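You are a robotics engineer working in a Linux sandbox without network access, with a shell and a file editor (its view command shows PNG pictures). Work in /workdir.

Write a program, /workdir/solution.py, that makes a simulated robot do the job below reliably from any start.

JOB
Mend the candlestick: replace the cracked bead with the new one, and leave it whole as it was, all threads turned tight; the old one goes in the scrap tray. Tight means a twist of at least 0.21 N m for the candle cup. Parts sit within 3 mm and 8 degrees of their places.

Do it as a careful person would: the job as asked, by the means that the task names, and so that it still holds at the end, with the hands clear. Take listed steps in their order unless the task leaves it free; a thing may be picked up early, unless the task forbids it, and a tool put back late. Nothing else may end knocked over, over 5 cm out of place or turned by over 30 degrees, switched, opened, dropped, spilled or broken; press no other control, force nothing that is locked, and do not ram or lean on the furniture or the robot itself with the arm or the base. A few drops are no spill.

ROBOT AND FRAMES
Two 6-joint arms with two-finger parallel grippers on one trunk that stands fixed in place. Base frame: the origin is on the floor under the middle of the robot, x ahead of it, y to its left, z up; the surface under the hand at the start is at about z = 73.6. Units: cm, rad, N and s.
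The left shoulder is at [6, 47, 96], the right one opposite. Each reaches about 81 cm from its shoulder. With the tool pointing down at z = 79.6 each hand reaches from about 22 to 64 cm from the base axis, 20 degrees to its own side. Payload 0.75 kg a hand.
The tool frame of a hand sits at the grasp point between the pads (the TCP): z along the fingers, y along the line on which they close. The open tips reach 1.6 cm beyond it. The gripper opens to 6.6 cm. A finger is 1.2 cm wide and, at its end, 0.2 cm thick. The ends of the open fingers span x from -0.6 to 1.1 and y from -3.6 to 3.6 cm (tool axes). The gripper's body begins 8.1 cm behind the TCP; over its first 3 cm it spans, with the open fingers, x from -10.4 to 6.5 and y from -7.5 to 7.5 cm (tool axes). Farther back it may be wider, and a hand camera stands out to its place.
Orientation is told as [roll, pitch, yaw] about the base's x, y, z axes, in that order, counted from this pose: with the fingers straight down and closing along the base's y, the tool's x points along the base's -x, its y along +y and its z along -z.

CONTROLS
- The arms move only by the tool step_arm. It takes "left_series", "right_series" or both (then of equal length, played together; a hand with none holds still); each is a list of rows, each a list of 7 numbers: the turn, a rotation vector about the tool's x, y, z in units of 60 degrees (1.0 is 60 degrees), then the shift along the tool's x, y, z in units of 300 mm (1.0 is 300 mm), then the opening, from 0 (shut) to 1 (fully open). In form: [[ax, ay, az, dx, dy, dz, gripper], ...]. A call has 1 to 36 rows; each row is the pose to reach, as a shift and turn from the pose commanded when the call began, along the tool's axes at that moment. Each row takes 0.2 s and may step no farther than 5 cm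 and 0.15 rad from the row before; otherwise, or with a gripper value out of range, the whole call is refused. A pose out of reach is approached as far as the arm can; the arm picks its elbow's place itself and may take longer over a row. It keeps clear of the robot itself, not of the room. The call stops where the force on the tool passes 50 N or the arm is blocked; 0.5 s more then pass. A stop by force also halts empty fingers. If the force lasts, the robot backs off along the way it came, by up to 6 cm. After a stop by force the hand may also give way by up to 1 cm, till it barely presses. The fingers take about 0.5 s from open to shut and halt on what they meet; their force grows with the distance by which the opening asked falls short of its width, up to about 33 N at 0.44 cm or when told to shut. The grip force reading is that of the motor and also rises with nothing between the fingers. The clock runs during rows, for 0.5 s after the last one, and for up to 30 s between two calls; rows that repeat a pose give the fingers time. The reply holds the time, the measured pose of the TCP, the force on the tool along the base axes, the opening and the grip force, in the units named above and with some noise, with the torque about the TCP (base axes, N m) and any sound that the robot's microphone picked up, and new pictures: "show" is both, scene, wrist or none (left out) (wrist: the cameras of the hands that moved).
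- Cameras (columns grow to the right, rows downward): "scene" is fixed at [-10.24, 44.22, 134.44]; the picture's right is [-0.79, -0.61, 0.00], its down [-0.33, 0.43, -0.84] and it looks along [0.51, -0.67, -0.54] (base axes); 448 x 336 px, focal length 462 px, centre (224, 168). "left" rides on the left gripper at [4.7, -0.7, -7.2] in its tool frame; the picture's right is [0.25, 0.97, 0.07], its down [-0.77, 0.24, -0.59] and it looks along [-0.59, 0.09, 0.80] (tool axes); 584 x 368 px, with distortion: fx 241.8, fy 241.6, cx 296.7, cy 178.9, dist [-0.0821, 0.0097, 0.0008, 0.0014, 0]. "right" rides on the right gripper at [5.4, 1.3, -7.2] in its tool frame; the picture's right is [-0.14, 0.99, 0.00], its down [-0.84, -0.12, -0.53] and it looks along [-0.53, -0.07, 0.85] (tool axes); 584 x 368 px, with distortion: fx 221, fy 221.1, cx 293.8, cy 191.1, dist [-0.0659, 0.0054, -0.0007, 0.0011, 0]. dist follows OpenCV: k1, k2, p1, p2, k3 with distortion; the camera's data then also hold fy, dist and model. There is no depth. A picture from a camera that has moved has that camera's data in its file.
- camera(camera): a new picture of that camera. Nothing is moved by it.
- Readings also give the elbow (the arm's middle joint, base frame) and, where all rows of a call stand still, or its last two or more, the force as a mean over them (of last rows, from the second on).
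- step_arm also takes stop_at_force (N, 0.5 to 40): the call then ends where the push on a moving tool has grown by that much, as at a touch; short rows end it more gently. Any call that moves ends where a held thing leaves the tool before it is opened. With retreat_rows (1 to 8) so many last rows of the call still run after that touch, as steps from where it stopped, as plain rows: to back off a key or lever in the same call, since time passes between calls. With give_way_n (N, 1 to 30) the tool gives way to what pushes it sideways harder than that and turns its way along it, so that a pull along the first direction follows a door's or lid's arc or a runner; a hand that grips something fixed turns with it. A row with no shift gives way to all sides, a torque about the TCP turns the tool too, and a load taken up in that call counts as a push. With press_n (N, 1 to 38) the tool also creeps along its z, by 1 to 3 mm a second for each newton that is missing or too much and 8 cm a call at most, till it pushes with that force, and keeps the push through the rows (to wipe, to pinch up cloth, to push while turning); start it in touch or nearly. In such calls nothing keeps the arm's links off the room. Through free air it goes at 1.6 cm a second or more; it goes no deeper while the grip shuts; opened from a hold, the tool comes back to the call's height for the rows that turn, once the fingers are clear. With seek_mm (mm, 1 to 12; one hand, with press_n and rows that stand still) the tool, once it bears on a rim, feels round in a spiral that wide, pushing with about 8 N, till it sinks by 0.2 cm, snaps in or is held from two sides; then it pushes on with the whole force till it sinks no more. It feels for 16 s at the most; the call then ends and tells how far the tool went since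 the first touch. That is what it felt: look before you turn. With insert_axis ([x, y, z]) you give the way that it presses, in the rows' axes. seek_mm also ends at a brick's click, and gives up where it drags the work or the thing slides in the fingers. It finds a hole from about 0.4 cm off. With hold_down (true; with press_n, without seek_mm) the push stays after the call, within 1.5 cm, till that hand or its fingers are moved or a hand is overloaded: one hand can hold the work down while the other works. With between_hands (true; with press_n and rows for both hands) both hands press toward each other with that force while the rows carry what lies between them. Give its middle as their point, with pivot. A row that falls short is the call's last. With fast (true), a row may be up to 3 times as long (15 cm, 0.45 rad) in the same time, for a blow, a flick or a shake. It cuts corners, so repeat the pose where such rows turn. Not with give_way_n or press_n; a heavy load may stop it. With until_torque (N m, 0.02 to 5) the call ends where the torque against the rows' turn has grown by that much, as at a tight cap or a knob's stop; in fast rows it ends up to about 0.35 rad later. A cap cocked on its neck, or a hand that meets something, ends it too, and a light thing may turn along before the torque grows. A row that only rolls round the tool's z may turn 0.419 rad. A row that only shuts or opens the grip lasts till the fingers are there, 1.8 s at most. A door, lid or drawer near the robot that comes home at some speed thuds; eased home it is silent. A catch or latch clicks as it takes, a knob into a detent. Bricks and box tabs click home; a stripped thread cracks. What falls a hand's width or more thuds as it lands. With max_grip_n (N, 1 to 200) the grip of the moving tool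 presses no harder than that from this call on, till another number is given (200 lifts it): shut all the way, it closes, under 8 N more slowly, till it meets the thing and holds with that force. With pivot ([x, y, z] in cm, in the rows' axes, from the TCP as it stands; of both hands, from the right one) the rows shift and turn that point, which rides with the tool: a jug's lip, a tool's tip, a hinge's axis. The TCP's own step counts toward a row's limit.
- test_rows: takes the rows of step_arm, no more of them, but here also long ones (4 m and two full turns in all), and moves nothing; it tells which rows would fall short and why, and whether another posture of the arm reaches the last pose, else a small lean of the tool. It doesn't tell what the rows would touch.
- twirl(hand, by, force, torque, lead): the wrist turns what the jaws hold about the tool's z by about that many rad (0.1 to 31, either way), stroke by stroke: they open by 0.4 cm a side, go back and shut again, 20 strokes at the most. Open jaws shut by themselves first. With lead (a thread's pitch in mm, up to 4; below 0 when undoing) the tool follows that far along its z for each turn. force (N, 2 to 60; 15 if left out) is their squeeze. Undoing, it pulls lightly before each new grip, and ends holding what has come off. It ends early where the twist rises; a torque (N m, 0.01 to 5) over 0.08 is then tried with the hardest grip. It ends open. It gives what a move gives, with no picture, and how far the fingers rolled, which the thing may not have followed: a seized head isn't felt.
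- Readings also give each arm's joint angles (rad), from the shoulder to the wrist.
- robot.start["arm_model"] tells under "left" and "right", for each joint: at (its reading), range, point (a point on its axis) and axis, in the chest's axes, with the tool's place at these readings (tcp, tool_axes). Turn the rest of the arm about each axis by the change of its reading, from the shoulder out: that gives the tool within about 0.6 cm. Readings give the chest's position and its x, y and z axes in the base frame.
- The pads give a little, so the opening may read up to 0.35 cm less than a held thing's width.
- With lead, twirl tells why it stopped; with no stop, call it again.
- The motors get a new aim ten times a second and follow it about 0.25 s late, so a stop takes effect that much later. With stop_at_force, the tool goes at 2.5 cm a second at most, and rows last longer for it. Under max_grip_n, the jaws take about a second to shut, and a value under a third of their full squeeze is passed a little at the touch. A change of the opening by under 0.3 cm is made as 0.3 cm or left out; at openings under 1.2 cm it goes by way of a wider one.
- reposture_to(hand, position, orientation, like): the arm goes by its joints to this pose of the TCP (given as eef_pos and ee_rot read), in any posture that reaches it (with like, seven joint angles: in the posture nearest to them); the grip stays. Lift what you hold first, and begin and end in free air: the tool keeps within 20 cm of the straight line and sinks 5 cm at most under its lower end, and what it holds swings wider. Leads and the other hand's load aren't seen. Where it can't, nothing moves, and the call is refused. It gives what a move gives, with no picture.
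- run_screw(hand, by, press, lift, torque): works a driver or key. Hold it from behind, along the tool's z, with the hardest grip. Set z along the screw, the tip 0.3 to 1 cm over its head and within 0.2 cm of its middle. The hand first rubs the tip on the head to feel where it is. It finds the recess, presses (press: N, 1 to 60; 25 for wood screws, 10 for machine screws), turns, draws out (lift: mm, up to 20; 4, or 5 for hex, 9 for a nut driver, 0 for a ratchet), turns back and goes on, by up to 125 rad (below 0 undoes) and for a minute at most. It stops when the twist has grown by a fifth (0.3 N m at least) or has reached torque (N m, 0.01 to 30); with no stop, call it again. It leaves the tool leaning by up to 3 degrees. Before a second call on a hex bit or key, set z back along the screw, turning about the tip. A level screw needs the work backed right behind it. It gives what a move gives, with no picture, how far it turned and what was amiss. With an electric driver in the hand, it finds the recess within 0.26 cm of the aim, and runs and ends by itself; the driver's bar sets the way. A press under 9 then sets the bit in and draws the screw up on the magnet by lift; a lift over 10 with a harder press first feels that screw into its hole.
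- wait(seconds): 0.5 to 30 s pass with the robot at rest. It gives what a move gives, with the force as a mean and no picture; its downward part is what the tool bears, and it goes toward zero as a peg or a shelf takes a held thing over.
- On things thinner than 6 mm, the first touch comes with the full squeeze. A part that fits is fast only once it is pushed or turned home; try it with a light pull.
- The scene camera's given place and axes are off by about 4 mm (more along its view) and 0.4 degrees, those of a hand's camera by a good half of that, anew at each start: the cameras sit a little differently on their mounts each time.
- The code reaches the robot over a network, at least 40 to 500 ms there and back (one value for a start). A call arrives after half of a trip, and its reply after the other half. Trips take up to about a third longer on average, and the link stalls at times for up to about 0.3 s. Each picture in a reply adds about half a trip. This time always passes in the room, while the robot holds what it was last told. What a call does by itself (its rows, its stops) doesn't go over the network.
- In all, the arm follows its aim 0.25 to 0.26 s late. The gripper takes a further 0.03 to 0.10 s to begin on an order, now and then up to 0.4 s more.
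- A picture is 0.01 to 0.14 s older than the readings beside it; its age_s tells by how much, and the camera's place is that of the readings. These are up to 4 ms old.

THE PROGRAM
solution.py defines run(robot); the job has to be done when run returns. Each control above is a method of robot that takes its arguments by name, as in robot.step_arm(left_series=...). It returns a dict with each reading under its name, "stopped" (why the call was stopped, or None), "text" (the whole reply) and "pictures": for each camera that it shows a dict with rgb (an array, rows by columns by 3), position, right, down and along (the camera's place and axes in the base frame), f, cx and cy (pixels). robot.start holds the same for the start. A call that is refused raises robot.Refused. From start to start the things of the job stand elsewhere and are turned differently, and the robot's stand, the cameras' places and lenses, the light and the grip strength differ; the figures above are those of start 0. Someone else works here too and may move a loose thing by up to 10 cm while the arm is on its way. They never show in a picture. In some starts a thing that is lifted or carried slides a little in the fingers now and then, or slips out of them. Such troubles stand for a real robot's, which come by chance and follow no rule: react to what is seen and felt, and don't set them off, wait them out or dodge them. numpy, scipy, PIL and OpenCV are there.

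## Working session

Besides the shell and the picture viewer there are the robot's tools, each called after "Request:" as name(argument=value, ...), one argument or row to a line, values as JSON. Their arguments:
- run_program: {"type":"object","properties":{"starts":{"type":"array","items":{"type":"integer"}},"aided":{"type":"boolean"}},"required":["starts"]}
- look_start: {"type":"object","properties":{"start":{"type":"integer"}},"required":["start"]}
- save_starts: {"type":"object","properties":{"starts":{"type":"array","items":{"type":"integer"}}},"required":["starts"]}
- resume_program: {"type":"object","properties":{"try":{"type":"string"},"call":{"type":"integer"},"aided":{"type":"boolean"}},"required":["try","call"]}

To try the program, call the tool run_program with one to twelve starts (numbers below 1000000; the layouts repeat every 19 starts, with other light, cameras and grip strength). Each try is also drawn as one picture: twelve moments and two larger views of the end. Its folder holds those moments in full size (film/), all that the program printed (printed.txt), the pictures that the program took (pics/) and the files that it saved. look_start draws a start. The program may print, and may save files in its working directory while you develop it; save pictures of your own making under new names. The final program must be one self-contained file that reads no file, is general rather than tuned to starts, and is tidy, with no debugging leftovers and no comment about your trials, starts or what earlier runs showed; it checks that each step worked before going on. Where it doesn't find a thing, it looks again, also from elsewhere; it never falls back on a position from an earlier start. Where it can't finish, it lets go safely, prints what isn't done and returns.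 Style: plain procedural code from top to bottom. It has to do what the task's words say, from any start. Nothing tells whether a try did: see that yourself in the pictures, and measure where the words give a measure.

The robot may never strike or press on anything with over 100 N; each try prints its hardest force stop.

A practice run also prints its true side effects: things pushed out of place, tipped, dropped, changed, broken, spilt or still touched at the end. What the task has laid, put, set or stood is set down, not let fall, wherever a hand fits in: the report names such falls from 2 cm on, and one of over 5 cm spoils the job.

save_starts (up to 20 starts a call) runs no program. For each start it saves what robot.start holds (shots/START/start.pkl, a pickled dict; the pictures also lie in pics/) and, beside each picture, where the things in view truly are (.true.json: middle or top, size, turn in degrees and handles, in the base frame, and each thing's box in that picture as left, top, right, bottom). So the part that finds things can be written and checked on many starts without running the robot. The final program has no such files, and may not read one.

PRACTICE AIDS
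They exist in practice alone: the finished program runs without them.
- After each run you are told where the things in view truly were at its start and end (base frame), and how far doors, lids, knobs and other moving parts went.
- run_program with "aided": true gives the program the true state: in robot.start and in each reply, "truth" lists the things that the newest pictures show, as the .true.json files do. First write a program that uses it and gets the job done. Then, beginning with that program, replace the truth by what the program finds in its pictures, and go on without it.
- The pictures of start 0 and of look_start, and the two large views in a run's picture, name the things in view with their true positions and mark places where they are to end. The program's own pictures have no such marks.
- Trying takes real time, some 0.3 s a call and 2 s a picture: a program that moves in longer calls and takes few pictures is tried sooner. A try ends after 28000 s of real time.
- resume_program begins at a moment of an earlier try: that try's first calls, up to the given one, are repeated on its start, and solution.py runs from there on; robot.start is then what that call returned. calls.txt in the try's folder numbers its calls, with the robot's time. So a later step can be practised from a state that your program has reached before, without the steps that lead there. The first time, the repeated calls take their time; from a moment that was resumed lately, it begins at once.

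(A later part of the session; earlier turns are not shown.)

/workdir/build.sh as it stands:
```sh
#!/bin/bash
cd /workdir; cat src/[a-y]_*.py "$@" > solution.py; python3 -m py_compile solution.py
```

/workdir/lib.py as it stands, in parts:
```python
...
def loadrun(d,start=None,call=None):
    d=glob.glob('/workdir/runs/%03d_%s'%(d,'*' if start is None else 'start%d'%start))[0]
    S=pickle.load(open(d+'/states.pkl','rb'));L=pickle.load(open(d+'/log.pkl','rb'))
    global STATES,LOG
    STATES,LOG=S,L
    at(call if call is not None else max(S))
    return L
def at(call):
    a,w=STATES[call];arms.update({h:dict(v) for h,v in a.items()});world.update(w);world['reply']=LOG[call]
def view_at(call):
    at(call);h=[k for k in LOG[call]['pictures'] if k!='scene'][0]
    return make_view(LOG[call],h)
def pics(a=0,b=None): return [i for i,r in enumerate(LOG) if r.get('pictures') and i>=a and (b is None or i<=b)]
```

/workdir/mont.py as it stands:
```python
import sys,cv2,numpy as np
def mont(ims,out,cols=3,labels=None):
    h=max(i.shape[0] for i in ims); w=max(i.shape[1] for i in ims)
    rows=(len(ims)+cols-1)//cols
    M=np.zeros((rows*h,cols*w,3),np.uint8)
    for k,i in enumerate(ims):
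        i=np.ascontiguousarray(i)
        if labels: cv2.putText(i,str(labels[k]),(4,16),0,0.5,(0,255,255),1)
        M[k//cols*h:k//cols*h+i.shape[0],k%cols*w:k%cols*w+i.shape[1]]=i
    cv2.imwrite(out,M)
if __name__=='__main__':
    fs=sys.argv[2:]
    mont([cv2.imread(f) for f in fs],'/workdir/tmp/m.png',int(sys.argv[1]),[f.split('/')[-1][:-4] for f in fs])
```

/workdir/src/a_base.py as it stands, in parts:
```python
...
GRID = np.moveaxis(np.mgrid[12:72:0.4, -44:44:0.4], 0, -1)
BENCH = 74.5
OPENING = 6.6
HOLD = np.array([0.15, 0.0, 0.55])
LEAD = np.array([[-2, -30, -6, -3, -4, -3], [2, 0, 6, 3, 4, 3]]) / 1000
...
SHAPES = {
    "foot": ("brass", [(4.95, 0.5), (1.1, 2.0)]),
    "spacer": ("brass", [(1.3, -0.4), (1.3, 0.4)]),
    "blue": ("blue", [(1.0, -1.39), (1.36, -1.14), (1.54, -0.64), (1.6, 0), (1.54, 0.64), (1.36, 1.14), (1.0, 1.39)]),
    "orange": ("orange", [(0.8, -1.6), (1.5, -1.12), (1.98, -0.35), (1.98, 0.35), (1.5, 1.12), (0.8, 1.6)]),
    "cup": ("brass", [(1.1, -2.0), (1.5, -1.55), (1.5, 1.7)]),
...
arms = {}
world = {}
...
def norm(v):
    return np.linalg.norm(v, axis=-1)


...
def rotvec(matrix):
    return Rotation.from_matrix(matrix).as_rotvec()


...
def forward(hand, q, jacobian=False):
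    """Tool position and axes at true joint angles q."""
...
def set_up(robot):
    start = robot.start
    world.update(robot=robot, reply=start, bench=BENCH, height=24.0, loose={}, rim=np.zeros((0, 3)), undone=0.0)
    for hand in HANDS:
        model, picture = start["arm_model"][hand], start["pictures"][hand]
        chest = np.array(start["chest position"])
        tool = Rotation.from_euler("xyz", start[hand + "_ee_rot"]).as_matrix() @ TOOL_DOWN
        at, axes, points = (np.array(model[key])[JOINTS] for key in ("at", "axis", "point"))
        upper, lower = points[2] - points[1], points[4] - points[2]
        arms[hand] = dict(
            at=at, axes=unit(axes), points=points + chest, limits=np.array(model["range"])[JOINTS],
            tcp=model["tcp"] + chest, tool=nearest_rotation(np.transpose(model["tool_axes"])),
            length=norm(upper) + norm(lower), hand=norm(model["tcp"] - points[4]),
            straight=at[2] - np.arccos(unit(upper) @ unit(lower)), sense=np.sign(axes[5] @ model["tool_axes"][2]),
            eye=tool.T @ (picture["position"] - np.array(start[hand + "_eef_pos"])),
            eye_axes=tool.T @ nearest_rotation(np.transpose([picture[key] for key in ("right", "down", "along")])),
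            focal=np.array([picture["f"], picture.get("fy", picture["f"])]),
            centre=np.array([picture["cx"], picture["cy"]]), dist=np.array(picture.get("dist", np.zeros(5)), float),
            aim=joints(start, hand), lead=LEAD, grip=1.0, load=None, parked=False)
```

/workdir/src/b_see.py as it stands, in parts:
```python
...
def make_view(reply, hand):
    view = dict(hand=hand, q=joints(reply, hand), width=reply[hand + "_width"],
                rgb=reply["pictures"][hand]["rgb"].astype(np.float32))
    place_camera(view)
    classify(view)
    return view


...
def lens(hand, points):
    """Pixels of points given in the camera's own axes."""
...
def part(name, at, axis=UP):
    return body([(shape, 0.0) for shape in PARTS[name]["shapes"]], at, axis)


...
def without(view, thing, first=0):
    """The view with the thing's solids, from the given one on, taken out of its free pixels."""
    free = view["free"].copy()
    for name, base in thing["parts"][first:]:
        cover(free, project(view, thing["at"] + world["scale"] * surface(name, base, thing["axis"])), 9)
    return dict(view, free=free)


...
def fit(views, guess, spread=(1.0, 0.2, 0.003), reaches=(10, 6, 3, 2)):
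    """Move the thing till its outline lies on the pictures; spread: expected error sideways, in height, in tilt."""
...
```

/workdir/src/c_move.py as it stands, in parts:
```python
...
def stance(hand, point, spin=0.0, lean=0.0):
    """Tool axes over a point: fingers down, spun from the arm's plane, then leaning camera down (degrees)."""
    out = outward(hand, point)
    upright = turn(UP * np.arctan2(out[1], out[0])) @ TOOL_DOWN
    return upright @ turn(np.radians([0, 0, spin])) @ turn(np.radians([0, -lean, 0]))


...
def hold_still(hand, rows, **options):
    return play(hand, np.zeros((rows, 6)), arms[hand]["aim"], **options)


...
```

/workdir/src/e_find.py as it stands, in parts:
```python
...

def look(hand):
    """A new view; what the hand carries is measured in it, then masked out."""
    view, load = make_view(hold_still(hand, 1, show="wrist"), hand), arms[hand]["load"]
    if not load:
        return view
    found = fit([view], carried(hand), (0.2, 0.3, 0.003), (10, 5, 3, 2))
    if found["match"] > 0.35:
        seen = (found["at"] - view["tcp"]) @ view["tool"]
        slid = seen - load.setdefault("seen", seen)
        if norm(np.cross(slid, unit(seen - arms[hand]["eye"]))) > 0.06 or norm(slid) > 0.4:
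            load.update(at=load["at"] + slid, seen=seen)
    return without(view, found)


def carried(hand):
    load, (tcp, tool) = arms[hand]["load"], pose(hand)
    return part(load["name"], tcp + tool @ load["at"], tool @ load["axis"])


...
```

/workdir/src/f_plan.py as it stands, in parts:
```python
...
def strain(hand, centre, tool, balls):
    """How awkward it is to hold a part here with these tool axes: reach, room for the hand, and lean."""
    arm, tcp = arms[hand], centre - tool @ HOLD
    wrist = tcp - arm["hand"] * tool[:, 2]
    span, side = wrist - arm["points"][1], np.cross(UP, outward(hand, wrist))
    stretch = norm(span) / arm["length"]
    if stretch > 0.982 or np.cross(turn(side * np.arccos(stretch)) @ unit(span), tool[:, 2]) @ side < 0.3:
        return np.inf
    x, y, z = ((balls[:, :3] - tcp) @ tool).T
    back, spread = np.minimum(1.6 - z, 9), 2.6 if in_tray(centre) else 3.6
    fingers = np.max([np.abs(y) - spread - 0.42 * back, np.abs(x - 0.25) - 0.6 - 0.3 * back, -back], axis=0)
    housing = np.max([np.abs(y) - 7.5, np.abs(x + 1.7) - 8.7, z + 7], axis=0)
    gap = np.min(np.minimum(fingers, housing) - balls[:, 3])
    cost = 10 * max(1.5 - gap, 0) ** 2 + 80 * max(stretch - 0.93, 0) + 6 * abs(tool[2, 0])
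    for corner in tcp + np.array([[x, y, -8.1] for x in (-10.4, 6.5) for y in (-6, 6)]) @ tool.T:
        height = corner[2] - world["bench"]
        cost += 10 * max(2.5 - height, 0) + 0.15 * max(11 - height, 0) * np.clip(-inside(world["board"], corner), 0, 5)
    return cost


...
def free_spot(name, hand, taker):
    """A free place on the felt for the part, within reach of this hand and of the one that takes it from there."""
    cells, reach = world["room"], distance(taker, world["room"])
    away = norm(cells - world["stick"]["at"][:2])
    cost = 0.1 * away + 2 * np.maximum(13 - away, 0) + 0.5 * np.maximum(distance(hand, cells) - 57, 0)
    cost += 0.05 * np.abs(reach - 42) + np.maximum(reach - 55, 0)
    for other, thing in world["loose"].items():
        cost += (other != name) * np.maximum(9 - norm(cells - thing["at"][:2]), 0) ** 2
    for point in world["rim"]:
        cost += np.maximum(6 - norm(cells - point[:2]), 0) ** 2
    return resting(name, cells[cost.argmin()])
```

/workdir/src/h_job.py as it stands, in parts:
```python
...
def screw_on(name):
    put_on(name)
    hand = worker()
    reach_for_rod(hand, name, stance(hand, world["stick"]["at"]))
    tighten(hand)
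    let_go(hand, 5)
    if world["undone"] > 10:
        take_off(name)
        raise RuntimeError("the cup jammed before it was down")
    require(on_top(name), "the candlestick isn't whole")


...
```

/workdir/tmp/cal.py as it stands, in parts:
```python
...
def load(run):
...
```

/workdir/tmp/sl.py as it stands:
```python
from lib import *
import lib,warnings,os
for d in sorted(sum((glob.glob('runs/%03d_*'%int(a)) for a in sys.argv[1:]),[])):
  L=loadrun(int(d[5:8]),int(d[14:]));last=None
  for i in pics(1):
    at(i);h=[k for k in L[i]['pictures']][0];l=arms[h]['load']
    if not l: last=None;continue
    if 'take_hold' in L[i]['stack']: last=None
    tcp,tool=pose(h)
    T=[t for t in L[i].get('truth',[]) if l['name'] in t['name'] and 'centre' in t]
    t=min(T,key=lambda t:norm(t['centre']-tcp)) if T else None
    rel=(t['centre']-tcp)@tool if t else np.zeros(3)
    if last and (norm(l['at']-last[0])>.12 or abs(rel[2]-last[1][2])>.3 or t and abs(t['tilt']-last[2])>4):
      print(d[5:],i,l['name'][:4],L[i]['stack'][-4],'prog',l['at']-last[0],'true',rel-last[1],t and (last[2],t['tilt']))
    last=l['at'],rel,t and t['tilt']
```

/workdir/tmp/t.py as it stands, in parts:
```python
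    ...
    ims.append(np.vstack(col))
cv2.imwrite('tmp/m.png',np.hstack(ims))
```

```bash
cd /workdir && python3 tmp/sl.py 13 14 2>&1 | tail -60; python3 -c "
from lib import *
L=loadrun(14,4)
for i in pics(200,260)[:2]:
    print(i,L[i]['stack'],L[i]['truth'])
"
```

```text
013_start10 196 crac look_at prog [0. 0. 0.] true [-0.11  0.35 -0.21] (1, 38)
013_start10 198 crac look_at prog [ 0.07 -0.09 -0.22] true [-0.22  0.36  0.05] (38, 39)
013_start10 206 crac sweep prog [0. 0. 0.] true [ 0.41 -0.09 -0.08] (40, 25)
013_start10 208 crac sweep prog [-0.12  0.1   0.27] true [0.15 0.19 0.09] (25, 40)
013_start3 178 crac look_at prog [0. 0. 0.] true [ 0.02  0.03 -0.02] (0, 5)
013_start3 184 crac sweep prog [0. 0. 0.] true [-0.12 -0.28  0.12] (9, 0)
013_start3 356 cup set_down prog [-0.14 -0.18  0.32] true [ 0.08 -0.02  0.16] (0, 59)
013_start3 394 cup set_down prog [0. 0. 0.] true [ 0.42 -0.36  0.05] (90, 31)
013_start3 433 cup set_down prog [-0.54 -0.09  0.55] true [ 0.08 -0.16  0.36] (0, 60)
013_start3 470 cup set_down prog [-0.09 -0.07  0.32] true [0.08 0.04 0.32] (90, 150)
013_start3 549 cup set_down prog [-0.13  0.1   0.34] true [ 0.1  -0.22  0.25] (180, 120)
013_start3 606 cup set_down prog [0. 0. 0.] true [0.22 0.28 0.24] (89, 39)
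013_start3 642 cup set_down prog [0. 0. 0.] true [ 0.05 -0.14  0.26] (90, 30)
013_start4 163 cup lift_off prog [ 0.12  0.02 -0.38] true [-0.04  0.    0.  ] (0, 0)
013_start4 166 cup set_down prog [-0.13 -0.02  0.76] true [ 0.22 -0.3   0.32] (0, 0)
013_start4 257 crac lift_off prog [-0.08 -0.04  0.32] true [ 0.07  0.   -0.06] (0, 0)
013_start4 268 crac look_at prog [ 0.13 -0.   -0.08] true [ 0.13 -0.04 -0.05] (0, 10)
013_start4 272 crac look_at prog [ 0.06  0.03 -0.28] true [-0.53 -0.04 -0.03] (10, 10)
013_start4 323 new  set_down prog [-0.15  0.06  0.35] true [-0.01 -0.05 -0.01] (1, 1)
013_start8 254 crac look_at prog [0. 0. 0.] true [0.05 0.05 0.01] (0, 6)
013_start8 256 crac look_at prog [0. 0. 0.] true [-0.08 -0.11 -0.01] (6, 19)
014_start1 328 crac set_down prog [0. 0. 0.] true [ 0.03 -0.17 -0.16] (0, 31)
014_start16 338 blue thread prog [-0.11  0.07 -0.17] true [ 0.2   0.07 -0.26] (0, 0)
014_start16 384 cup thread prog [ 0.09 -0.08 -0.33] true [-0.18  0.26 -0.07] (0, 0)
014_start16 386 cup thread prog [ 0.15 -0.07 -0.45] true [0.02 0.03 0.03] (0, 0)
014_start16 390 cup thread prog [ 0.11 -0.08 -0.34] true [ 0.05  0.03 -0.05] (1, 0)
014_start16 472 cup set_down prog [0. 0. 0.] true [0.05 0.   0.4 ] (2, 1)
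014_start2 143 cup set_down prog [0.04 0.01 0.34] true [ 0.57 -0.17  0.35] (1, 1)
014_start2 236 crac set_down prog [-0.22 -0.04  0.55] true [-0.14  0.13 -0.15] (0, 1)
014_start4 169 cup set_down prog [0.02 0.01 0.27] true [ 0.22 -0.22  0.17] (0, 1)
014_start4 263 crac set_down prog [ 0.08 -0.01  0.39] true [ 0.29 -0.3   0.36] (0, 1)
014_start4 315 new  set_down prog [-0.18  0.08  0.45] true [ 0.44 -0.44  0.03] (1, 1)
014_start4 403 new  set_down prog [-0.17  0.07  0.43] true [ 0.38 -0.46 -0.02] (1, 1)
014_start4 492 blue thread prog [-0.13 -0.   -0.47] true [-0.13  0.42 -0.48] (1, 1)
014_start7 239 crac lift_off prog [-0.2  -0.06  0.52] true [-0.04  0.04  0.  ] (1, 0)
014_start7 249 crac set_down prog [ 0.19 -0.01 -0.45] true [ 0.94  0.17 -0.02] (0, 1)
014_start7 296 new  thread prog [-0.19 -0.06  0.52] true [-0.15 -0.35  0.11] (0, 0)
014_start9 250 crac set_down prog [-0.15  0.09  0.43] true [ 0.   -0.06 -0.04] (0, 1)
014_start9 378 crac set_down prog [0. 0. 0.] true [-0.13  0.26  0.08] (1, 21)
201 ['take_off', 'lift_off', 'look', 'hold_still', 'play'] [{'name': 'candlestick foot', 'centre': [41.2, -2.1, 80.4], 'size': [9.4, 9.4, 13.0], 'yaw': -59.0, 'tilt': 0, 'foot_top_z': [73.9, 86.9]}, {'name': 'brass spacer', 'centre': [41.2, -2.1, 77.2], 'size': [2.4, 2.4, 0.9], 'yaw': -59.0, 'tilt': 0, 'foot_top_z': [76.7, 77.7]}, {'name': 'large blue bead', 'centre': [41.2, -2.1, 79.0], 'size': [3.0, 3.0, 2.6], 'yaw': -59.0, 'tilt': 0, 'foot_top_z': [77.7, 80.3]}, {'name': 'new bead', 'centre': [43.9, 6.6, 75.4], 'size': [3.8, 3.8, 3.0], 'yaw': -81.0, 'tilt': 0, 'foot_top_z': [73.9, 76.9]}, {'name': 'large blue bead', 'centre': [41.2, -2.1, 85.9], 'size': [3.0, 3.0, 2.6], 'yaw': -59.0, 'tilt': 1, 'foot_top_z': [84.6, 87.3]}, {'name': 'candle cup', 'centre': [35.8, -13.7, 75.8],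 'size': [2.9, 2.9, 3.8], 'yaw': -144.0, 'tilt': 0, 'foot_top_z': [73.9, 77.7]}, {'name': 'cracked bead', 'centre': [41.2, -2.1, 81.8], 'size': [3.8, 3.8, 3.0], 'yaw': -59.0, 'tilt': 0, 'foot_top_z': [80.3, 83.3]}, {'name': 'scrap tray', 'top': [48.4, -18.0, 74.3], 'size': [10.0, 7.9], 'yaw': -155.0}, {'name': 'repair board', 'centre': [44.8, -7.4, 73.5], 'size': [43.4, 25.3, 0.8], 'yaw': -93.0, 'tilt': 0, 'foot_top_z': [73.1, 73.9]}, {'name': 'scrap tray', 'centre': [48.4, -18.0, 75.1], 'size': [10.6, 8.6, 2.4], 'yaw': -155.0, 'tilt': 0, 'foot_top_z': [73.9, 76.3]}, {'name': 'label', 'centre': [43.3, 22.7, 78.1], 'size': [5.0, 7.5, 0.0], 'yaw': -88.0, 'tilt': 0, 'foot_top_z': [78.1, 78.2]}, {'name': 'label feeder', 'centre': [49.5, 22.9, 78.0], 'size': [8.0, 11.8, 9.8], 'yaw': -88.0, 'tilt': 0, 'foot_top_z': [73.1, 82.9]}, {'name': 'candlestick leaflet', 'centre': [71.6, -0.3, 86.3], 'size': [42.0, 19.3, 26.5], 'yaw': -86.0, 'tilt': 0, 'foot_top_z': [73.1, 99.6]}, {'name': 'mailer right front ear', 'centre': [40.4, 40.5, 73.2], 'handles': [[41.6, 39.3, 73.2]], 'moves': 'turns', 'axis': [-0.82, -0.57, 0.0], 'pivot': [38.9, 42.2, 73.2], 'now': -0.0, 'shut_open': [90.0, 0.0]}, {'name': 'mailer front wall', 'centre': [34.3, 49.1, 73.2], 'moves': 'turns', 'axis': [-0.57, 0.82, 0.0], 'pivot': [36.5, 50.6, 73.2], 'now': 0.0, 'shut_open': [90.0, 0.0]}, {'name': 'mailer right outer wall', 'centre': [47.1, 44.2, 73.2], 'moves': 'turns', 'axis': [-0.82, -0.57, 0.0], 'pivot': [45.5, 46.5, 73.2], 'now': -0.0, 'shut_open': [90.0, 0.0]}]
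203 ['take_off', 'lift_off', 'look', 'hold_still', 'play'] [{'name': 'candlestick foot', 'centre': [41.2, -2.1, 80.4], 'size': [9.4, 9.4, 13.0], 'yaw': -59.0, 'tilt': 0, 'foot_top_z': [73.9, 86.9]}, {'name': 'brass spacer', 'centre': [41.2, -2.1, 77.2], 'size': [2.4, 2.4, 0.9], 'yaw': -59.0, 'tilt': 0, 'foot_top_z': [76.7, 77.7]}, {'name': 'large blue bead', 'centre': [41.2, -2.1, 79.0], 'size': [3.0, 3.0, 2.6], 'yaw': -59.0, 'tilt': 0, 'foot_top_z': [77.7, 80.3]}, {'name': 'new bead', 'centre': [43.9, 6.6, 75.4], 'size': [3.8, 3.8, 3.0], 'yaw': -81.0, 'tilt': 0, 'foot_top_z': [73.9, 76.9]}, {'name': 'large blue bead', 'centre': [41.2, -2.2, 86.8], 'size': [3.0, 3.0, 2.6], 'yaw': -59.0, 'tilt': 1, 'foot_top_z': [85.5, 88.2]}, {'name': 'candle cup', 'centre': [35.8, -13.7, 75.8], 'size': [2.9, 2.9, 3.8], 'yaw': -144.0, 'tilt': 0, 'foot_top_z': [73.9, 77.7]}, {'name': 'cracked bead', 'centre': [41.2, -2.1, 81.8], 'size': [3.8, 3.8, 3.0], 'yaw': -59.0, 'tilt': 0, 'foot_top_z': [80.3, 83.3]}, {'name': 'scrap tray', 'top': [48.4, -18.0, 74.3], 'size': [10.0, 7.9], 'yaw': -155.0}, {'name': 'repair board', 'centre': [44.8, -7.4, 73.5], 'size': [43.4, 25.3, 0.8], 'yaw': -93.0, 'tilt': 0, 'foot_top_z': [73.1, 73.9]}, {'name': 'scrap tray', 'centre': [48.4, -18.0, 75.1], 'size': [10.6, 8.6, 2.4], 'yaw': -155.0, 'tilt': 0, 'foot_top_z': [73.9, 76.3]}, {'name': 'label', 'centre': [43.3, 22.7, 78.1], 'size': [5.0, 7.5, 0.0], 'yaw': -88.0, 'tilt': 0, 'foot_top_z': [78.1, 78.2]}, {'name': 'label feeder', 'centre': [49.5, 22.9, 78.0], 'size': [8.0, 11.8, 9.8], 'yaw': -88.0, 'tilt': 0, 'foot_top_z': [73.1, 82.9]}, {'name': 'mailer right front ear', 'centre': [40.4, 40.5, 73.2], 'handles': [[41.6, 39.3, 73.2]], 'moves': 'turns', 'axis': [-0.82, -0.57, 0.0], 'pivot': [38.9, 42.2, 73.2], 'now':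 -0.0, 'shut_open': [90.0, 0.0]}, {'name': 'candlestick leaflet', 'centre': [71.6, -0.3, 86.3], 'size': [42.0, 19.3, 26.5], 'yaw': -86.0, 'tilt': 0, 'foot_top_z': [73.1, 99.6]}, {'name': 'mailer front wall', 'centre': [34.3, 49.1, 73.2], 'moves': 'turns', 'axis': [-0.57, 0.82, 0.0], 'pivot': [36.5, 50.6, 73.2], 'now': 0.0, 'shut_open': [90.0, 0.0]}, {'name': 'mailer right outer wall', 'centre': [47.1, 44.2, 73.2], 'moves': 'turns', 'axis': [-0.82, -0.57, 0.0], 'pivot': [45.5, 46.5, 73.2], 'now': -0.0, 'shut_open': [90.0, 0.0]}]
```

```bash
cd /workdir && cat > tmp/ep.py <<'E'
from lib import *
import lib
EP=[]
for d in sorted(sum((glob.glob('runs/%03d_*'%int(a)) for a in sys.argv[1:]),[])):
  L=loadrun(int(d[5:8]),int(d[14:]));cur=None
  for i in pics(1):
    at(i-1);h=[k for k in L[i]['pictures']][0];l=arms[h]['load']
    if not l: cur=None;continue
    if 'take_hold' in L[i]['stack']:
        cur=dict(run=d[5:],name=l['name'],load=dict(l),hand=h,arms={k:dict(v) for k,v in arms.items()},world={k:v for k,v in world.items() if k not in('reply',)},calls=[]);EP.append(cur)
    if cur: cur['calls'].append((i,{k:v for k,v in L[i].items()}))
pickle.dump(EP,open('tmp/ep.pkl','wb'))
print(len(EP),sum(len(e['calls']) for e in EP))
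E
python3 tmp/ep.py 13 14
cat > tmp/a.py <<'E'
from lib import *
ims=[]
for r,s,cs in [(14,7,[237,239,249]),(14,16,[378,384,390]),(14,4,[488,492,496]),(14,2,[133,141,143])]:
    L=loadrun(r,s)
    for c in cs:
        c=min(pics(),key=lambda i:abs(i-c));v=view_at(c);h=v['hand']
        u=lens(h,(HOLD-arms[h]['eye'])@arms[h]['eye_axes']).astype(int)
        im=v['rgb'][u[1]-75:u[1]+65,u[0]-75:u[0]+75,::-1].astype(np.uint8)
        im=cv2.resize(im,None,fx=2,fy=2,interpolation=cv2.INTER_CUBIC)
        cv2.putText(im,f'{s}:{c}',(3,15),0,.5,(0,255,0));ims.append(im)
cv2.imwrite('tmp/m.png',np.vstack([np.hstack(ims[i:i+6]) for i in (0,6)]))
E
python3 tmp/a.py
```

```text
87 582
```

View /workdir/tmp/m.png

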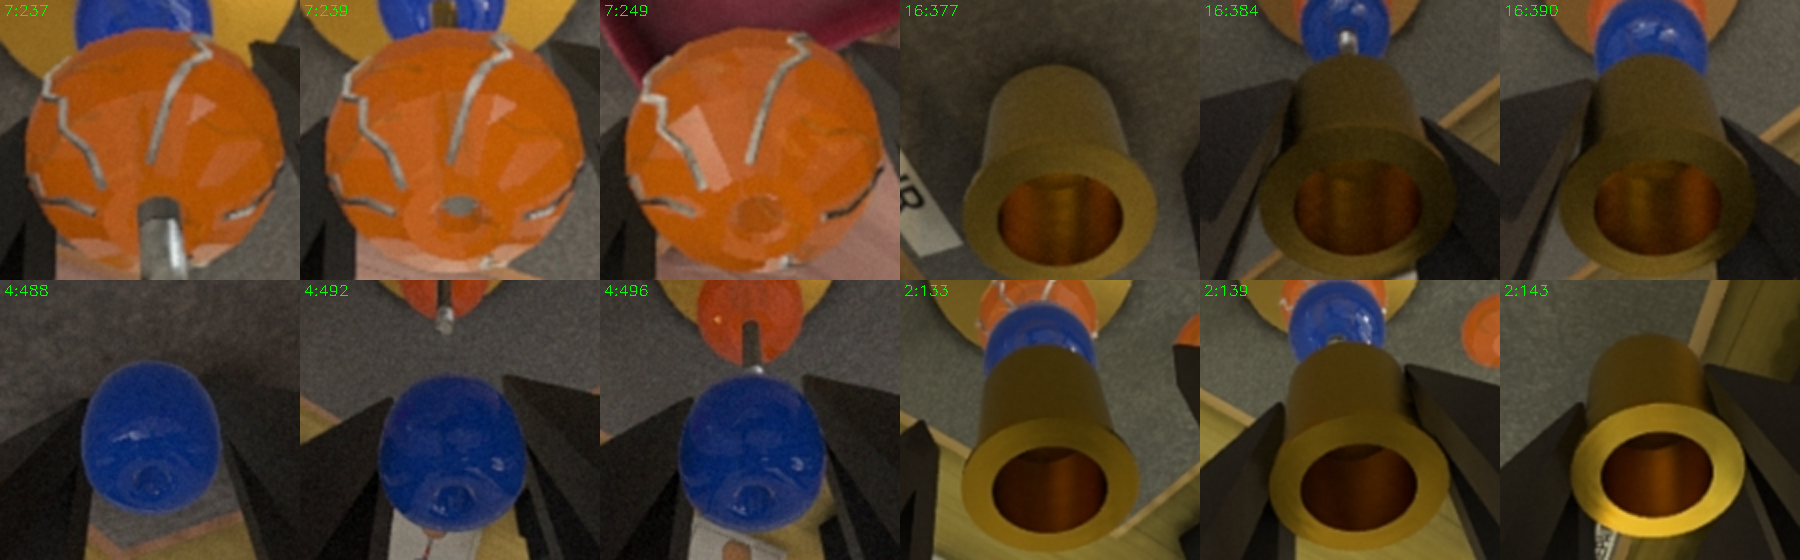

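```bash
cd /workdir && cat > tmp/b.py <<'E'
from lib import *
EP=pickle.load(open('tmp/ep.pkl','rb'))
mode=sys.argv[1]
SHAPES['bore']=('orange',[(1.05,1.97)])
R={}
for e in EP:
    arms.update(e['arms']);world.update(e['world']);h=e['hand'];l=e['load'];out=[]
    cur=l['at'].copy();first=None
    for i,r in e['calls']:
        v=make_view(r,h)
        free=np.ones_like(v['free'])
        g=part(l['name'],v['tcp']+v['tool']@l['at'],v['tool']@l['axis'])
        if 'b' in mode and l['name']=='cup': g['parts'].append(('bore',0.0))
        f=fit([dict(v,free=free) if 'f' in mode else v],g,(0.2,0.3,0.003),(10,5,3,2))
        seen=(f['at']-v['tcp'])@v['tool']
        if first is None: first=seen
        out.append((i,seen-first,f['match']))
    R.setdefault(l['name'],[]).append((e['run'],first-l['at'],out))
for n in R:
    print(n)
    for run,off,out in R[n]:
        d=np.array([o[1] for o in out]);k=norm(d).argmax()
        print('  ',run,out[0][0],len(out),'off',off,'m%.2f-%.2f'%(min(o[2] for o in out),max(o[2] for o in out)),'worst',out[k][0],d[k]) if norm(d[k])>.12 or len(sys.argv)>2 else None
    print('  mean off',np.mean([r[1] for r in R[n]],0),np.std([r[1] for r in R[n]],0))
E
(python3 tmp/b.py f > tmp/o1.txt &  python3 tmp/b.py fb > tmp/o2.txt; wait); cat tmp/o1.txt; grep -A30 '^cup' tmp/o2.txt | sed '/mean off/q'
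```

```text
cup
   013_start4 159 4 off [-0.03 -0.01  0.03] m0.47-0.88 worst 166 [0.04 0.02 0.34]
   014_start16 380 44 off [-0.02  0.01  0.01] m0.45-0.81 worst 472 [ 0.03 -0.1   0.55]
   014_start2 135 4 off [ 0.02 -0.01  0.02] m0.47-0.63 worst 143 [0.03 0.01 0.37]
   014_start4 161 4 off [ 0.04 -0.02 -0.06] m0.56-0.76 worst 169 [0.02 0.   0.27]
  mean off [0.   0.   0.01] [0.05 0.02 0.05]
blue bead
   013_start10 314 7 off [ 0.09  0.01 -0.03] m0.85-0.94 worst 318 [-0.11 -0.05  0.1 ]
   014_start16 333 7 off [-0.03  0.   -0.04] m0.75-0.95 worst 348 [-0.04  0.03 -0.23]
   014_start4 488 7 off [ 0.04 -0.02 -0.16] m0.82-0.94 worst 502 [-0.06  0.01 -0.52]
   014_start7 345 14 off [ 0.02 -0.01 -0.03] m0.82-0.93 worst 359 [-0.1  -0.03  0.11]
  mean off [-0.01 -0.   -0.01] [0.06 0.01 0.05]
cracked bead
   013_start10 179 16 off [0.01 0.05 0.07] m0.53-0.68 worst 198 [ 0.02 -0.04 -0.14]
   013_start4 253 12 off [-0.02 -0.02  0.08] m0.55-0.71 worst 265 [-0.05 -0.01  0.23]
   014_start4 247 8 off [-0.05 -0.02  0.12] m0.61-0.75 worst 263 [ 0.06 -0.    0.44]
   014_start7 233 8 off [-0.01  0.    0.04] m0.36-0.71 worst 245 [-0.15 -0.02  0.44]
  mean off [-0.01  0.    0.05] [0.06 0.02 0.06]
new bead
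   014_start4 437 9 off [-0.06 -0.02  0.01] m0.70-0.85 worst 446 [-0.02  0.01  0.13]
  mean off [-0.02  0.   -0.03] [0.06 0.01 0.07]
cup
   013_start4 159 4 off [-0.01 -0.01 -0.  ] m0.52-0.73 worst 166 [0.05 0.03 0.34]
   014_start16 380 44 off [-0.01  0.01  0.01] m0.34-0.59 worst 479 [ 0.01 -0.04  0.63]
   014_start2 135 4 off [ 0.03 -0.01  0.01] m0.50-0.74 worst 143 [0.04 0.01 0.36]
   014_start4 161 4 off [ 0.06 -0.02 -0.09] m0.55-0.66 worst 169 [ 0.01 -0.    0.28]
   014_start7 405 14 off [ 0.02 -0.    0.  ] m0.51-0.70 worst 409 [ 0.12  0.03 -0.1 ]
  mean off [ 0.01  0.   -0.01] [0.05 0.02 0.06]
```

```bash
cd /workdir && python3 - <<'E'
from tmp.ed import *
fn('e_find.py','look','''
def look(hand):
    """A new view; what the hand carries is measured in it, in case it has slid, then masked out."""
    view, load = make_view(hold_still(hand, 1, show="wrist"), hand), arms[hand]["load"]
    if not load:
        return view
    found = fit([dict(view, free=np.ones_like(view["free"]))], carried(hand), (0.2, 0.3, 0.003))
    seen = (found["at"] - view["tcp"]) @ view["tool"] * [1, 0, 1]
    if found["match"] > 0.42 and norm(seen - load["at"]) > 0.17:
        load["at"] = seen
    return without(view, carried(hand))
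''')
sub('h_job.py','world["undone"] > 10','world["undone"] > 15')
E
cat > exp/tr.py <<'E'


def trial(robot):
    set_up(robot)
    for arm in arms.values(): arm.update(offset=np.zeros(6), shift=np.zeros(3))
    out=[]
    for hand,side in (('right',-1),('left',1)):
        tcp,tool=forward(hand,arms[hand]['aim'])
        for y in ((-8,4,12,20,28) if hand=='right' else (12,)):
          for z in (76,82,95):
            for spin,lean in [(0,0),(-60,0),(60,0),(120,0),(-120,0),(0,30),(0,-30),(-60,30),(60,30),(-60,-30),(60,-30)]:
                if z>76 and lean: continue
                rows=[];P=[]
                for x in range(34,10,-1):
                    p=np.array([x,side*y,z]);R=stance(hand,p,spin,lean);P.append((p,R))
                    rows.append([*(rotvec(tool.T@R)/np.radians(60)),*(tool.T@(p-tcp)/30),1.0])
                try: t=robot.test_rows(**{hand+'_series':rows})['text']
                except robot.Refused as e: t='REFUSED '+str(e)
                out.append((hand,y,z,spin,lean,P,t))
    pickle.dump(out,open('tr.pkl','wb'))
E
./build.sh exp/log.py exp/tr.py
```

```text
(no output)
```

Request:
run_program(
  starts=[10],
  aided=true,
)

```text
start 10: the program ran to its end; ended at 27 s after 126 calls; force stops 0; side effects: none; picture: runs/017_start10/film.png
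truly, at the start (base frame, cm): candlestick foot middle [37.2, -12.5, 81.7], turned -118.0 degrees; brass spacer middle [37.2, -12.5, 78.3], turned -118.0 degrees; large blue bead middle [37.2, -12.5, 80.2], turned -118.0 degrees; new bead middle [33.2, 5.0, 76.5], turned -84.0 degrees; large blue bead middle [37.2, -12.5, 86.1], turned -118.0 degrees; candle cup middle [37.2, -12.5, 89.4], turned -118.0 degrees; cracked bead middle [37.2, -12.5, 83.1], turned -118.0 degrees; scrap tray top [25.1, 10.8, 75.3], turned 177.0 degrees; label middle [34.0, 20.8, 79.1], turned -85.0 degrees; scrap tray middle [25.1, 10.8, 76.3], turned 177.0 degrees; repair board middle [34.4, -11.4, 74.5], turned -83.0 degrees; label feeder middle [40.1, 21.4, 79.0], turned -85.0 degrees; candlestick leaflet middle [64.5, -14.9, 87.3], turned -71.0 degrees; mailer right inner wall middle [37.9, 31.5, 74.2], turned to -0.0 degrees (shut 90.0, open 0.0); mailer right front ear middle [27.8, 32.0, 74.2], turned to -0.0 degrees (shut 90.0, open 0.0); mailer right wall top middle [36.1, 33.8, 74.2], turned to -0.0 degrees (shut 90.0, open 0.0)
truly, at the end (base frame, cm): candlestick foot middle [37.2, -12.5, 81.7], turned -118.0 degrees; brass spacer middle [37.2, -12.5, 78.3], turned -118.0 degrees; large blue bead middle [37.2, -12.5, 80.2], turned -118.0 degrees; new bead middle [33.2, 5.0, 76.5], turned -84.0 degrees; large blue bead middle [37.2, -12.5, 86.1], turned -118.0 degrees; candle cup middle [37.2, -12.5, 89.4], turned -118.0 degrees; cracked bead middle [37.2, -12.5, 83.1], turned -118.0 degrees; scrap tray top [25.1, 10.8, 75.3], turned 177.0 degrees; label middle [34.0, 20.8, 79.1], turned -85.0 degrees; scrap tray middle [25.1, 10.8, 76.3], turned 177.0 degrees; repair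 board middle [34.4, -11.4, 74.5], turned -83.0 degrees; label feeder middle [40.1, 21.4, 79.0], turned -85.0 degrees; candlestick leaflet middle [64.5, -14.9, 87.3], turned -71.0 degrees; mailer right inner wall middle [37.9, 31.5, 74.2], turned to -0.0 degrees (shut 90.0, open 0.0); mailer right front ear middle [27.8, 32.0, 74.2], turned to -0.0 degrees (shut 90.0, open 0.0); mailer right wall top middle [36.1, 33.8, 74.2], turned to -0.0 degrees (shut 90.0, open 0.0)
truly, parts that move: mailer right inner wall turns from 90 (shut) to 0 (open) degrees: -0 at the start, -0 to -0 on the way, -0 at the end; mailer right front ear turns from 90 (shut) to 0 (open) degrees: -0 at the start, -0 to -0 on the way, -0 at the end; mailer right wall top turns from 90 (shut) to 0 (open) degrees: -0 at the start, -0 to -0 on the way, -0 at the end
real 30 cpu 1
```

```bash
cd /workdir && python3 - <<'E'
import pickle
O=pickle.load(open('runs/017_start10/tr.pkl','rb'))
print(O[34][:5],O[34][6][:2500])
print(sum(o[6].startswith('REF') for o in O),len(O))
E
```

```text
('right', 4, 82, 60, 0) right hand would fall short: row 16, 17, 18, 19, 20, 21, 22, 23, 24 (row 16: the arm would meet the robot's body; short by 0.8 cm and 0.017 rad; no clear posture reaches the last pose from here)
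0 126
```

```bash
cd /workdir && python3 - <<'E'
import pickle,re
O=pickle.load(open('runs/017_start10/tr.pkl','rb'))
last=None
for h,y,z,s,l,P,t in O:
    m=re.search(r'\(row (\d+): ([^;]*)',t)
    if (h,y,z)!=last: print();print(h,y,z,end=': ');last=(h,y,z)
    print(f"({s},{l}){35-int(m[1]) if m else '-'}{'' if not m or 'body' in m[2] else '['+m[2][:30]+']'}",end=' ')
E
```

```text
right -8 76: (0,0)34[the arm would meet the other a] (-60,0)34[the arm would meet the other a] (60,0)34[the arm would meet the other a] (120,0)34[the arm would meet the other a] (-120,0)34[the arm would meet the other a] (0,30)26 (0,-30)34[the arm would meet the other a] (-60,30)21 (60,30)27 (-60,-30)34[the arm would meet the other a] (60,-30)34[the arm would meet the other a] 
right -8 82: (0,0)34[the arm would meet the other a] (-60,0)34[the arm would meet the other a] (60,0)34[the arm would meet the other a] (120,0)34[the arm would meet the other a] (-120,0)34[the arm would meet the other a] 
right -8 95: (0,0)34[the arm would meet the other a] (-60,0)34[the arm would meet the other a] (60,0)34[the arm would meet the other a] (120,0)34[the arm would meet the other a] (-120,0)34[the arm would meet the other a] 
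right 4 76: (0,0)23 (-60,0)23 (60,0)22 (120,0)23 (-120,0)30[joint 6 at its end (1 is at th] (0,30)26 (0,-30)34[the arm would meet the other a] (-60,30)21 (60,30)26 (-60,-30)34[the arm would meet the other a] (60,-30)19 
right 4 82: (0,0)21 (-60,0)34[the arm would meet the other a] (60,0)19 (120,0)34[the arm would meet the other a] (-120,0)34[the arm would meet the other a] 
right 4 95: (0,0)34[the arm would meet the other a] (-60,0)34[the arm would meet the other a] (60,0)34[the arm would meet the other a] (120,0)34[the arm would meet the other a] (-120,0)34[the arm would meet the other a] 
right 12 76: (0,0)23 (-60,0)23 (60,0)22 (120,0)23 (-120,0)26[joint 6 at its end (1 is at th] (0,30)26 (0,-30)22 (-60,30)21 (60,30)26 (-60,-30)26 (60,-30)18 
right 12 82: (0,0)21 (-60,0)21 (60,0)19 (120,0)21 (-120,0)26[joint 6 at its end (1 is at th] 
right 12 95: (0,0)- (-60,0)- (60,0)- (120,0)- (-120,0)26[joint 6 at its end (1 is at th] 
right 20 76: (0,0)23 (-60,0)23 (60,0)22 (120,0)23 (-120,0)21 (0,30)34[the arm can't take that pose f] (0,-30)22 (-60,30)22 (60,30)26 (-60,-30)26 (60,-30)18 
right 20 82: (0,0)21 (-60,0)21 (60,0)18 (120,0)21 (-120,0)21 
right 20 95: (0,0)- (-60,0)- (60,0)- (120,0)- (-120,0)21[joint 6 at its end (1 is at th] 
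right 28 76: (0,0)23 (-60,0)23 (60,0)22 (120,0)24 (-120,0)20 (0,30)34[the arm can't take that pose f] (0,-30)21 (-60,30)23 (60,30)26 (-60,-30)25 (60,-30)18 
right 28 82: (0,0)21 (-60,0)21 (60,0)19 (120,0)22 (-120,0)18 
right 28 95: (0,0)- (-60,0)- (60,0)- (120,0)- (-120,0)16[joint 6 at its end (1 is at th] 
left 12 76: (0,0)23 (-60,0)20 (60,0)23 (120,0)26[joint 6 at its end (1 is at th] (-120,0)23 (0,30)26 (0,-30)22 (-60,30)26 (60,30)21 (-60,-30)18 (60,-30)26 
left 12 82: (0,0)21 (-60,0)19 (60,0)21 (120,0)26[joint 6 at its end (1 is at th] (-120,0)21 
left 12 95: (0,0)- (-60,0)- (60,0)- (120,0)26[joint 6 at its end (1 is at th] (-120,0)- 
```

View /workdir/runs/017_start10/film.png

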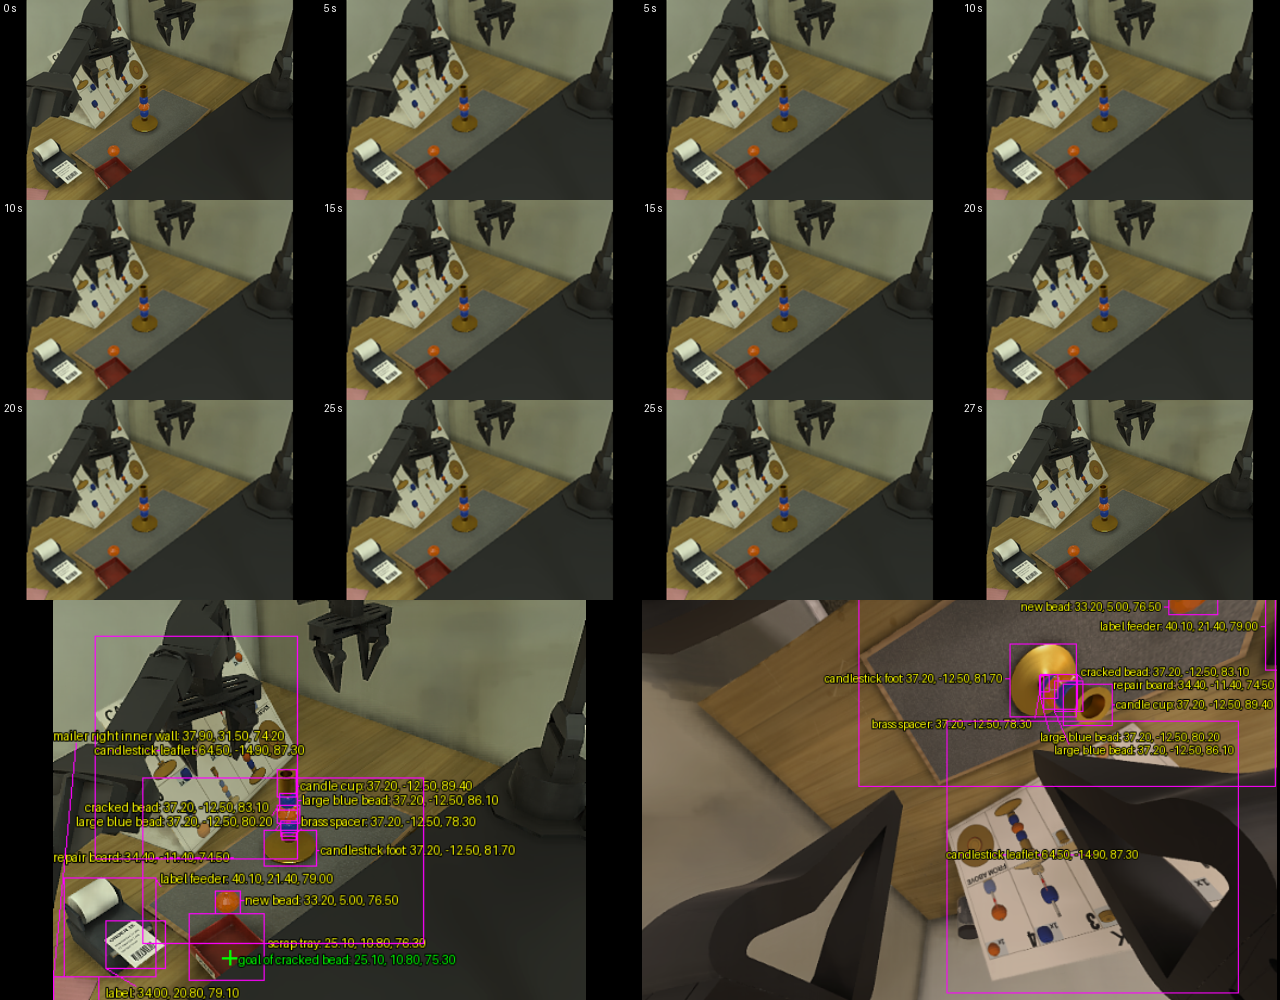

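```bash
cd /workdir && python3 - <<'E'
from tmp.ed import *
sub('a_base.py','BENCH = 74.5\n','BENCH = 74.5\nTRUNK = 25.0\n')
sub('f_plan.py','''6 * abs(tool[2, 0])
''','''6 * abs(tool[2, 0])
    cost += 10 * max(TRUNK - tcp[0] + 9 * tool[0, 2], 0)
''')
sub('f_plan.py','''np.maximum(reach - 55, 0)
''','''np.maximum(reach - 55, 0) + 2 * np.maximum(TRUNK + 3 - cells[:, 0], 0)
''')
E
sed -n 1,200p runs/014_start4/notes.txt | cut -c1-190 | grep -v lower
```

```text
23 calibrate  -> (0.88,0.92,0.99,0.89,0.89,0.82,0.98,0.95,0.99,0.98)
23 survey  -> None
29 find_tray () -> [ 48.4  -18.8   76.84]
37 find_part (new bead) -> <[44.2   6.35 75.53]  m0.93>
41 find_stick () -> 3
64 find_stick () -> 3
64 draw_nearer () -> None
66 find_stick () -> 3
158 unscrew (right) -> None
165 lift_off (right,cup) -> None
176 set_down (right,[ 36.   -14.    76.02],R(az-42,lean1)) -> None
186 find_part (cup) -> <[ 35.96 -13.85  75.93]  m0.92>
186 take_off (cup) -> None
189 find_stick () -> 2
207 lift_off (right,blue bead) -> None
218 set_down (right,[ 36.8  -22.8   75.44],R(az8,lean1)) -> None
228 find_part (blue bead) -> <[ 36.6  -22.83  75.26]  m0.92>
228 take_off (blue bead) -> None
235 find_tray () -> [ 48.5  -18.7   76.84]
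237 find_stick () -> 1
237 plan (left,cracked bead,[0. 0. 1.],([41.47 -2.34 81.92],[41.47 -2.34 89.51]),([ 48.5  -18.7   76.14]),0.50) -> (inf,left,None,None)
237 plan (right,cracked bead,[0. 0. 1.],([41.47 -2.34 81.92],[41.47 -2.34 89.51]),([ 48.5  -18.7   76.14]),0.50) -> (4.40,right,R(az52,lean10),R(az-56,lean10))
259 lift_off (right,cracked bead) -> None
270 set_down (right,[ 48.5  -18.7   76.14],R(az-56,lean10)) -> None
280 find_part (cracked bead) -> <[ 48.59 -18.57  75.85]  m0.81>
280 scrap (cracked bead) -> None
283 find_stick () -> 0
291 find_part (new bead) -> <[44.21  6.46 75.62]  m0.95>
291 plan (right,new bead,[ 0. -0.  1.],([44.21  6.46 75.62]),([41.41 -2.36 81.93],[41.41 -2.36 89.51]),5) -> (inf,right,None,None)
291 plan (left,new bead,[ 0. -0.  1.],([44.21  6.46 75.62]),([37.2  10.   75.64]),0.50) -> (3.05,left,R(az73,lean-0),R(az-20,lean-0))
291 plan (right,new bead,[ 0. -0.  1.],([44.21  6.46 75.62]),([53.2  -8.4  75.64]),0.50) -> (inf,right,None,None)
311 pick_up (left,new bead,R(az73,lean-0)) -> None
322 set_down (left,[37.2  10.   75.64],R(az-20,lean-0)) -> None
332 find_part (new bead) -> <[36.74 10.12 75.55]  m0.95>
332 plan (right,new bead,[ 0. -0.  1.],([36.74 10.12 75.55]),([41.41 -2.36 81.93],[41.41 -2.36 89.51]),5) -> (11.68,right,R(az32,lean20),R(az52,lean20))
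348 pick_up FAILED the fingers didn't close on the new bead
348 put_on FAILED the fingers didn't close on the new bead
356 find_stick () -> 0
366 find_part (new bead) -> <[36.58 10.39 75.63]  m0.95>
366 plan (right,new bead,[ 0. -0.  1.],([36.58 10.39 75.63]),([41.47 -2.37 81.97],[41.47 -2.37 89.56]),5) -> (11.88,right,R(az32,lean20),R(az52,lean20))
373 pick_up FAILED the new bead isn't where it lay
373 put_on FAILED the new bead isn't where it lay
376 find_stick () -> 0
384 find_part (new bead) -> <[41.97  7.12 75.6 ]  m0.92>
384 plan (right,new bead,[0. 0. 1.],([41.97  7.12 75.6 ]),([41.41 -2.28 82.04],[41.41 -2.28 89.62]),5) -> (inf,right,None,None)
384 plan (left,new bead,[0. 0. 1.],([41.97  7.12 75.6 ]),([37.2  10.   75.64]),0.50) -> (3.15,left,R(az72,lean-0),R(az-20,lean-0))
384 plan (right,new bead,[0. 0. 1.],([41.97  7.12 75.6 ]),([53.2  -8.4  75.64]),0.50) -> (inf,right,None,None)
399 pick_up (left,new bead,R(az72,lean-0)) -> None
410 set_down (left,[37.2  10.   75.64],R(az-20,lean-0)) -> None
420 find_part (new bead) -> <[36.94  9.91 75.61]  m0.95>
420 plan (right,new bead,[ 0. -0.  1.],([36.94  9.91 75.61]),([41.41 -2.28 82.04],[41.41 -2.28 89.62]),5) -> (11.39,right,R(az31,lean20),R(az52,lean20))
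439 pick_up (right,new bead,R(az31,lean20)) -> None
460 thread (right,R(az52,lean20)) -> None
465 find_stick () -> 1
465 put_on (new bead) -> None
467 find_stick () -> 1
476 find_part (blue bead) -> <[ 36.63 -22.82  75.2 ]  m0.94>
476 plan (right,blue bead,[-0. -0.  1.],([ 36.63 -22.82  75.2 ]),([41.39 -2.24 84.77],[41.39 -2.24 89.35]),5) -> (2.87,right,R(az-112,lean10),R(az52,lean10))
489 pick_up (right,blue bead,R(az-112,lean10)) -> None
504 thread (right,R(az52,lean10)) -> None
510 find_stick () -> 2
510 put_on (blue bead) -> None
512 find_stick () -> 2
521 find_part (cup) -> <[ 35.92 -13.91  76.  ]  m0.93>
521 plan (right,cup,[-0.  0.  1.],([ 35.92 -13.91  76.  ]),([41.46 -2.36 87.95],[41.46 -2.36 89.92]),5) -> (2.63,right,R(az138,lean10),R(az52,lean10))
535 pick_up (right,cup,R(az138,lean10)) -> None
548 thread (right,R(az52,lean10)) -> None
554 find_stick () -> 3
554 put_on (cup) -> None
558 find_stick () -> 3
558 put_on (cup) -> None
562 find_stick () -> 3
562 put_on (cup) -> None
638    ! stopped in row 3 (right hand): the torque grew by the amount asked; the commanded pose is now the measured one
```

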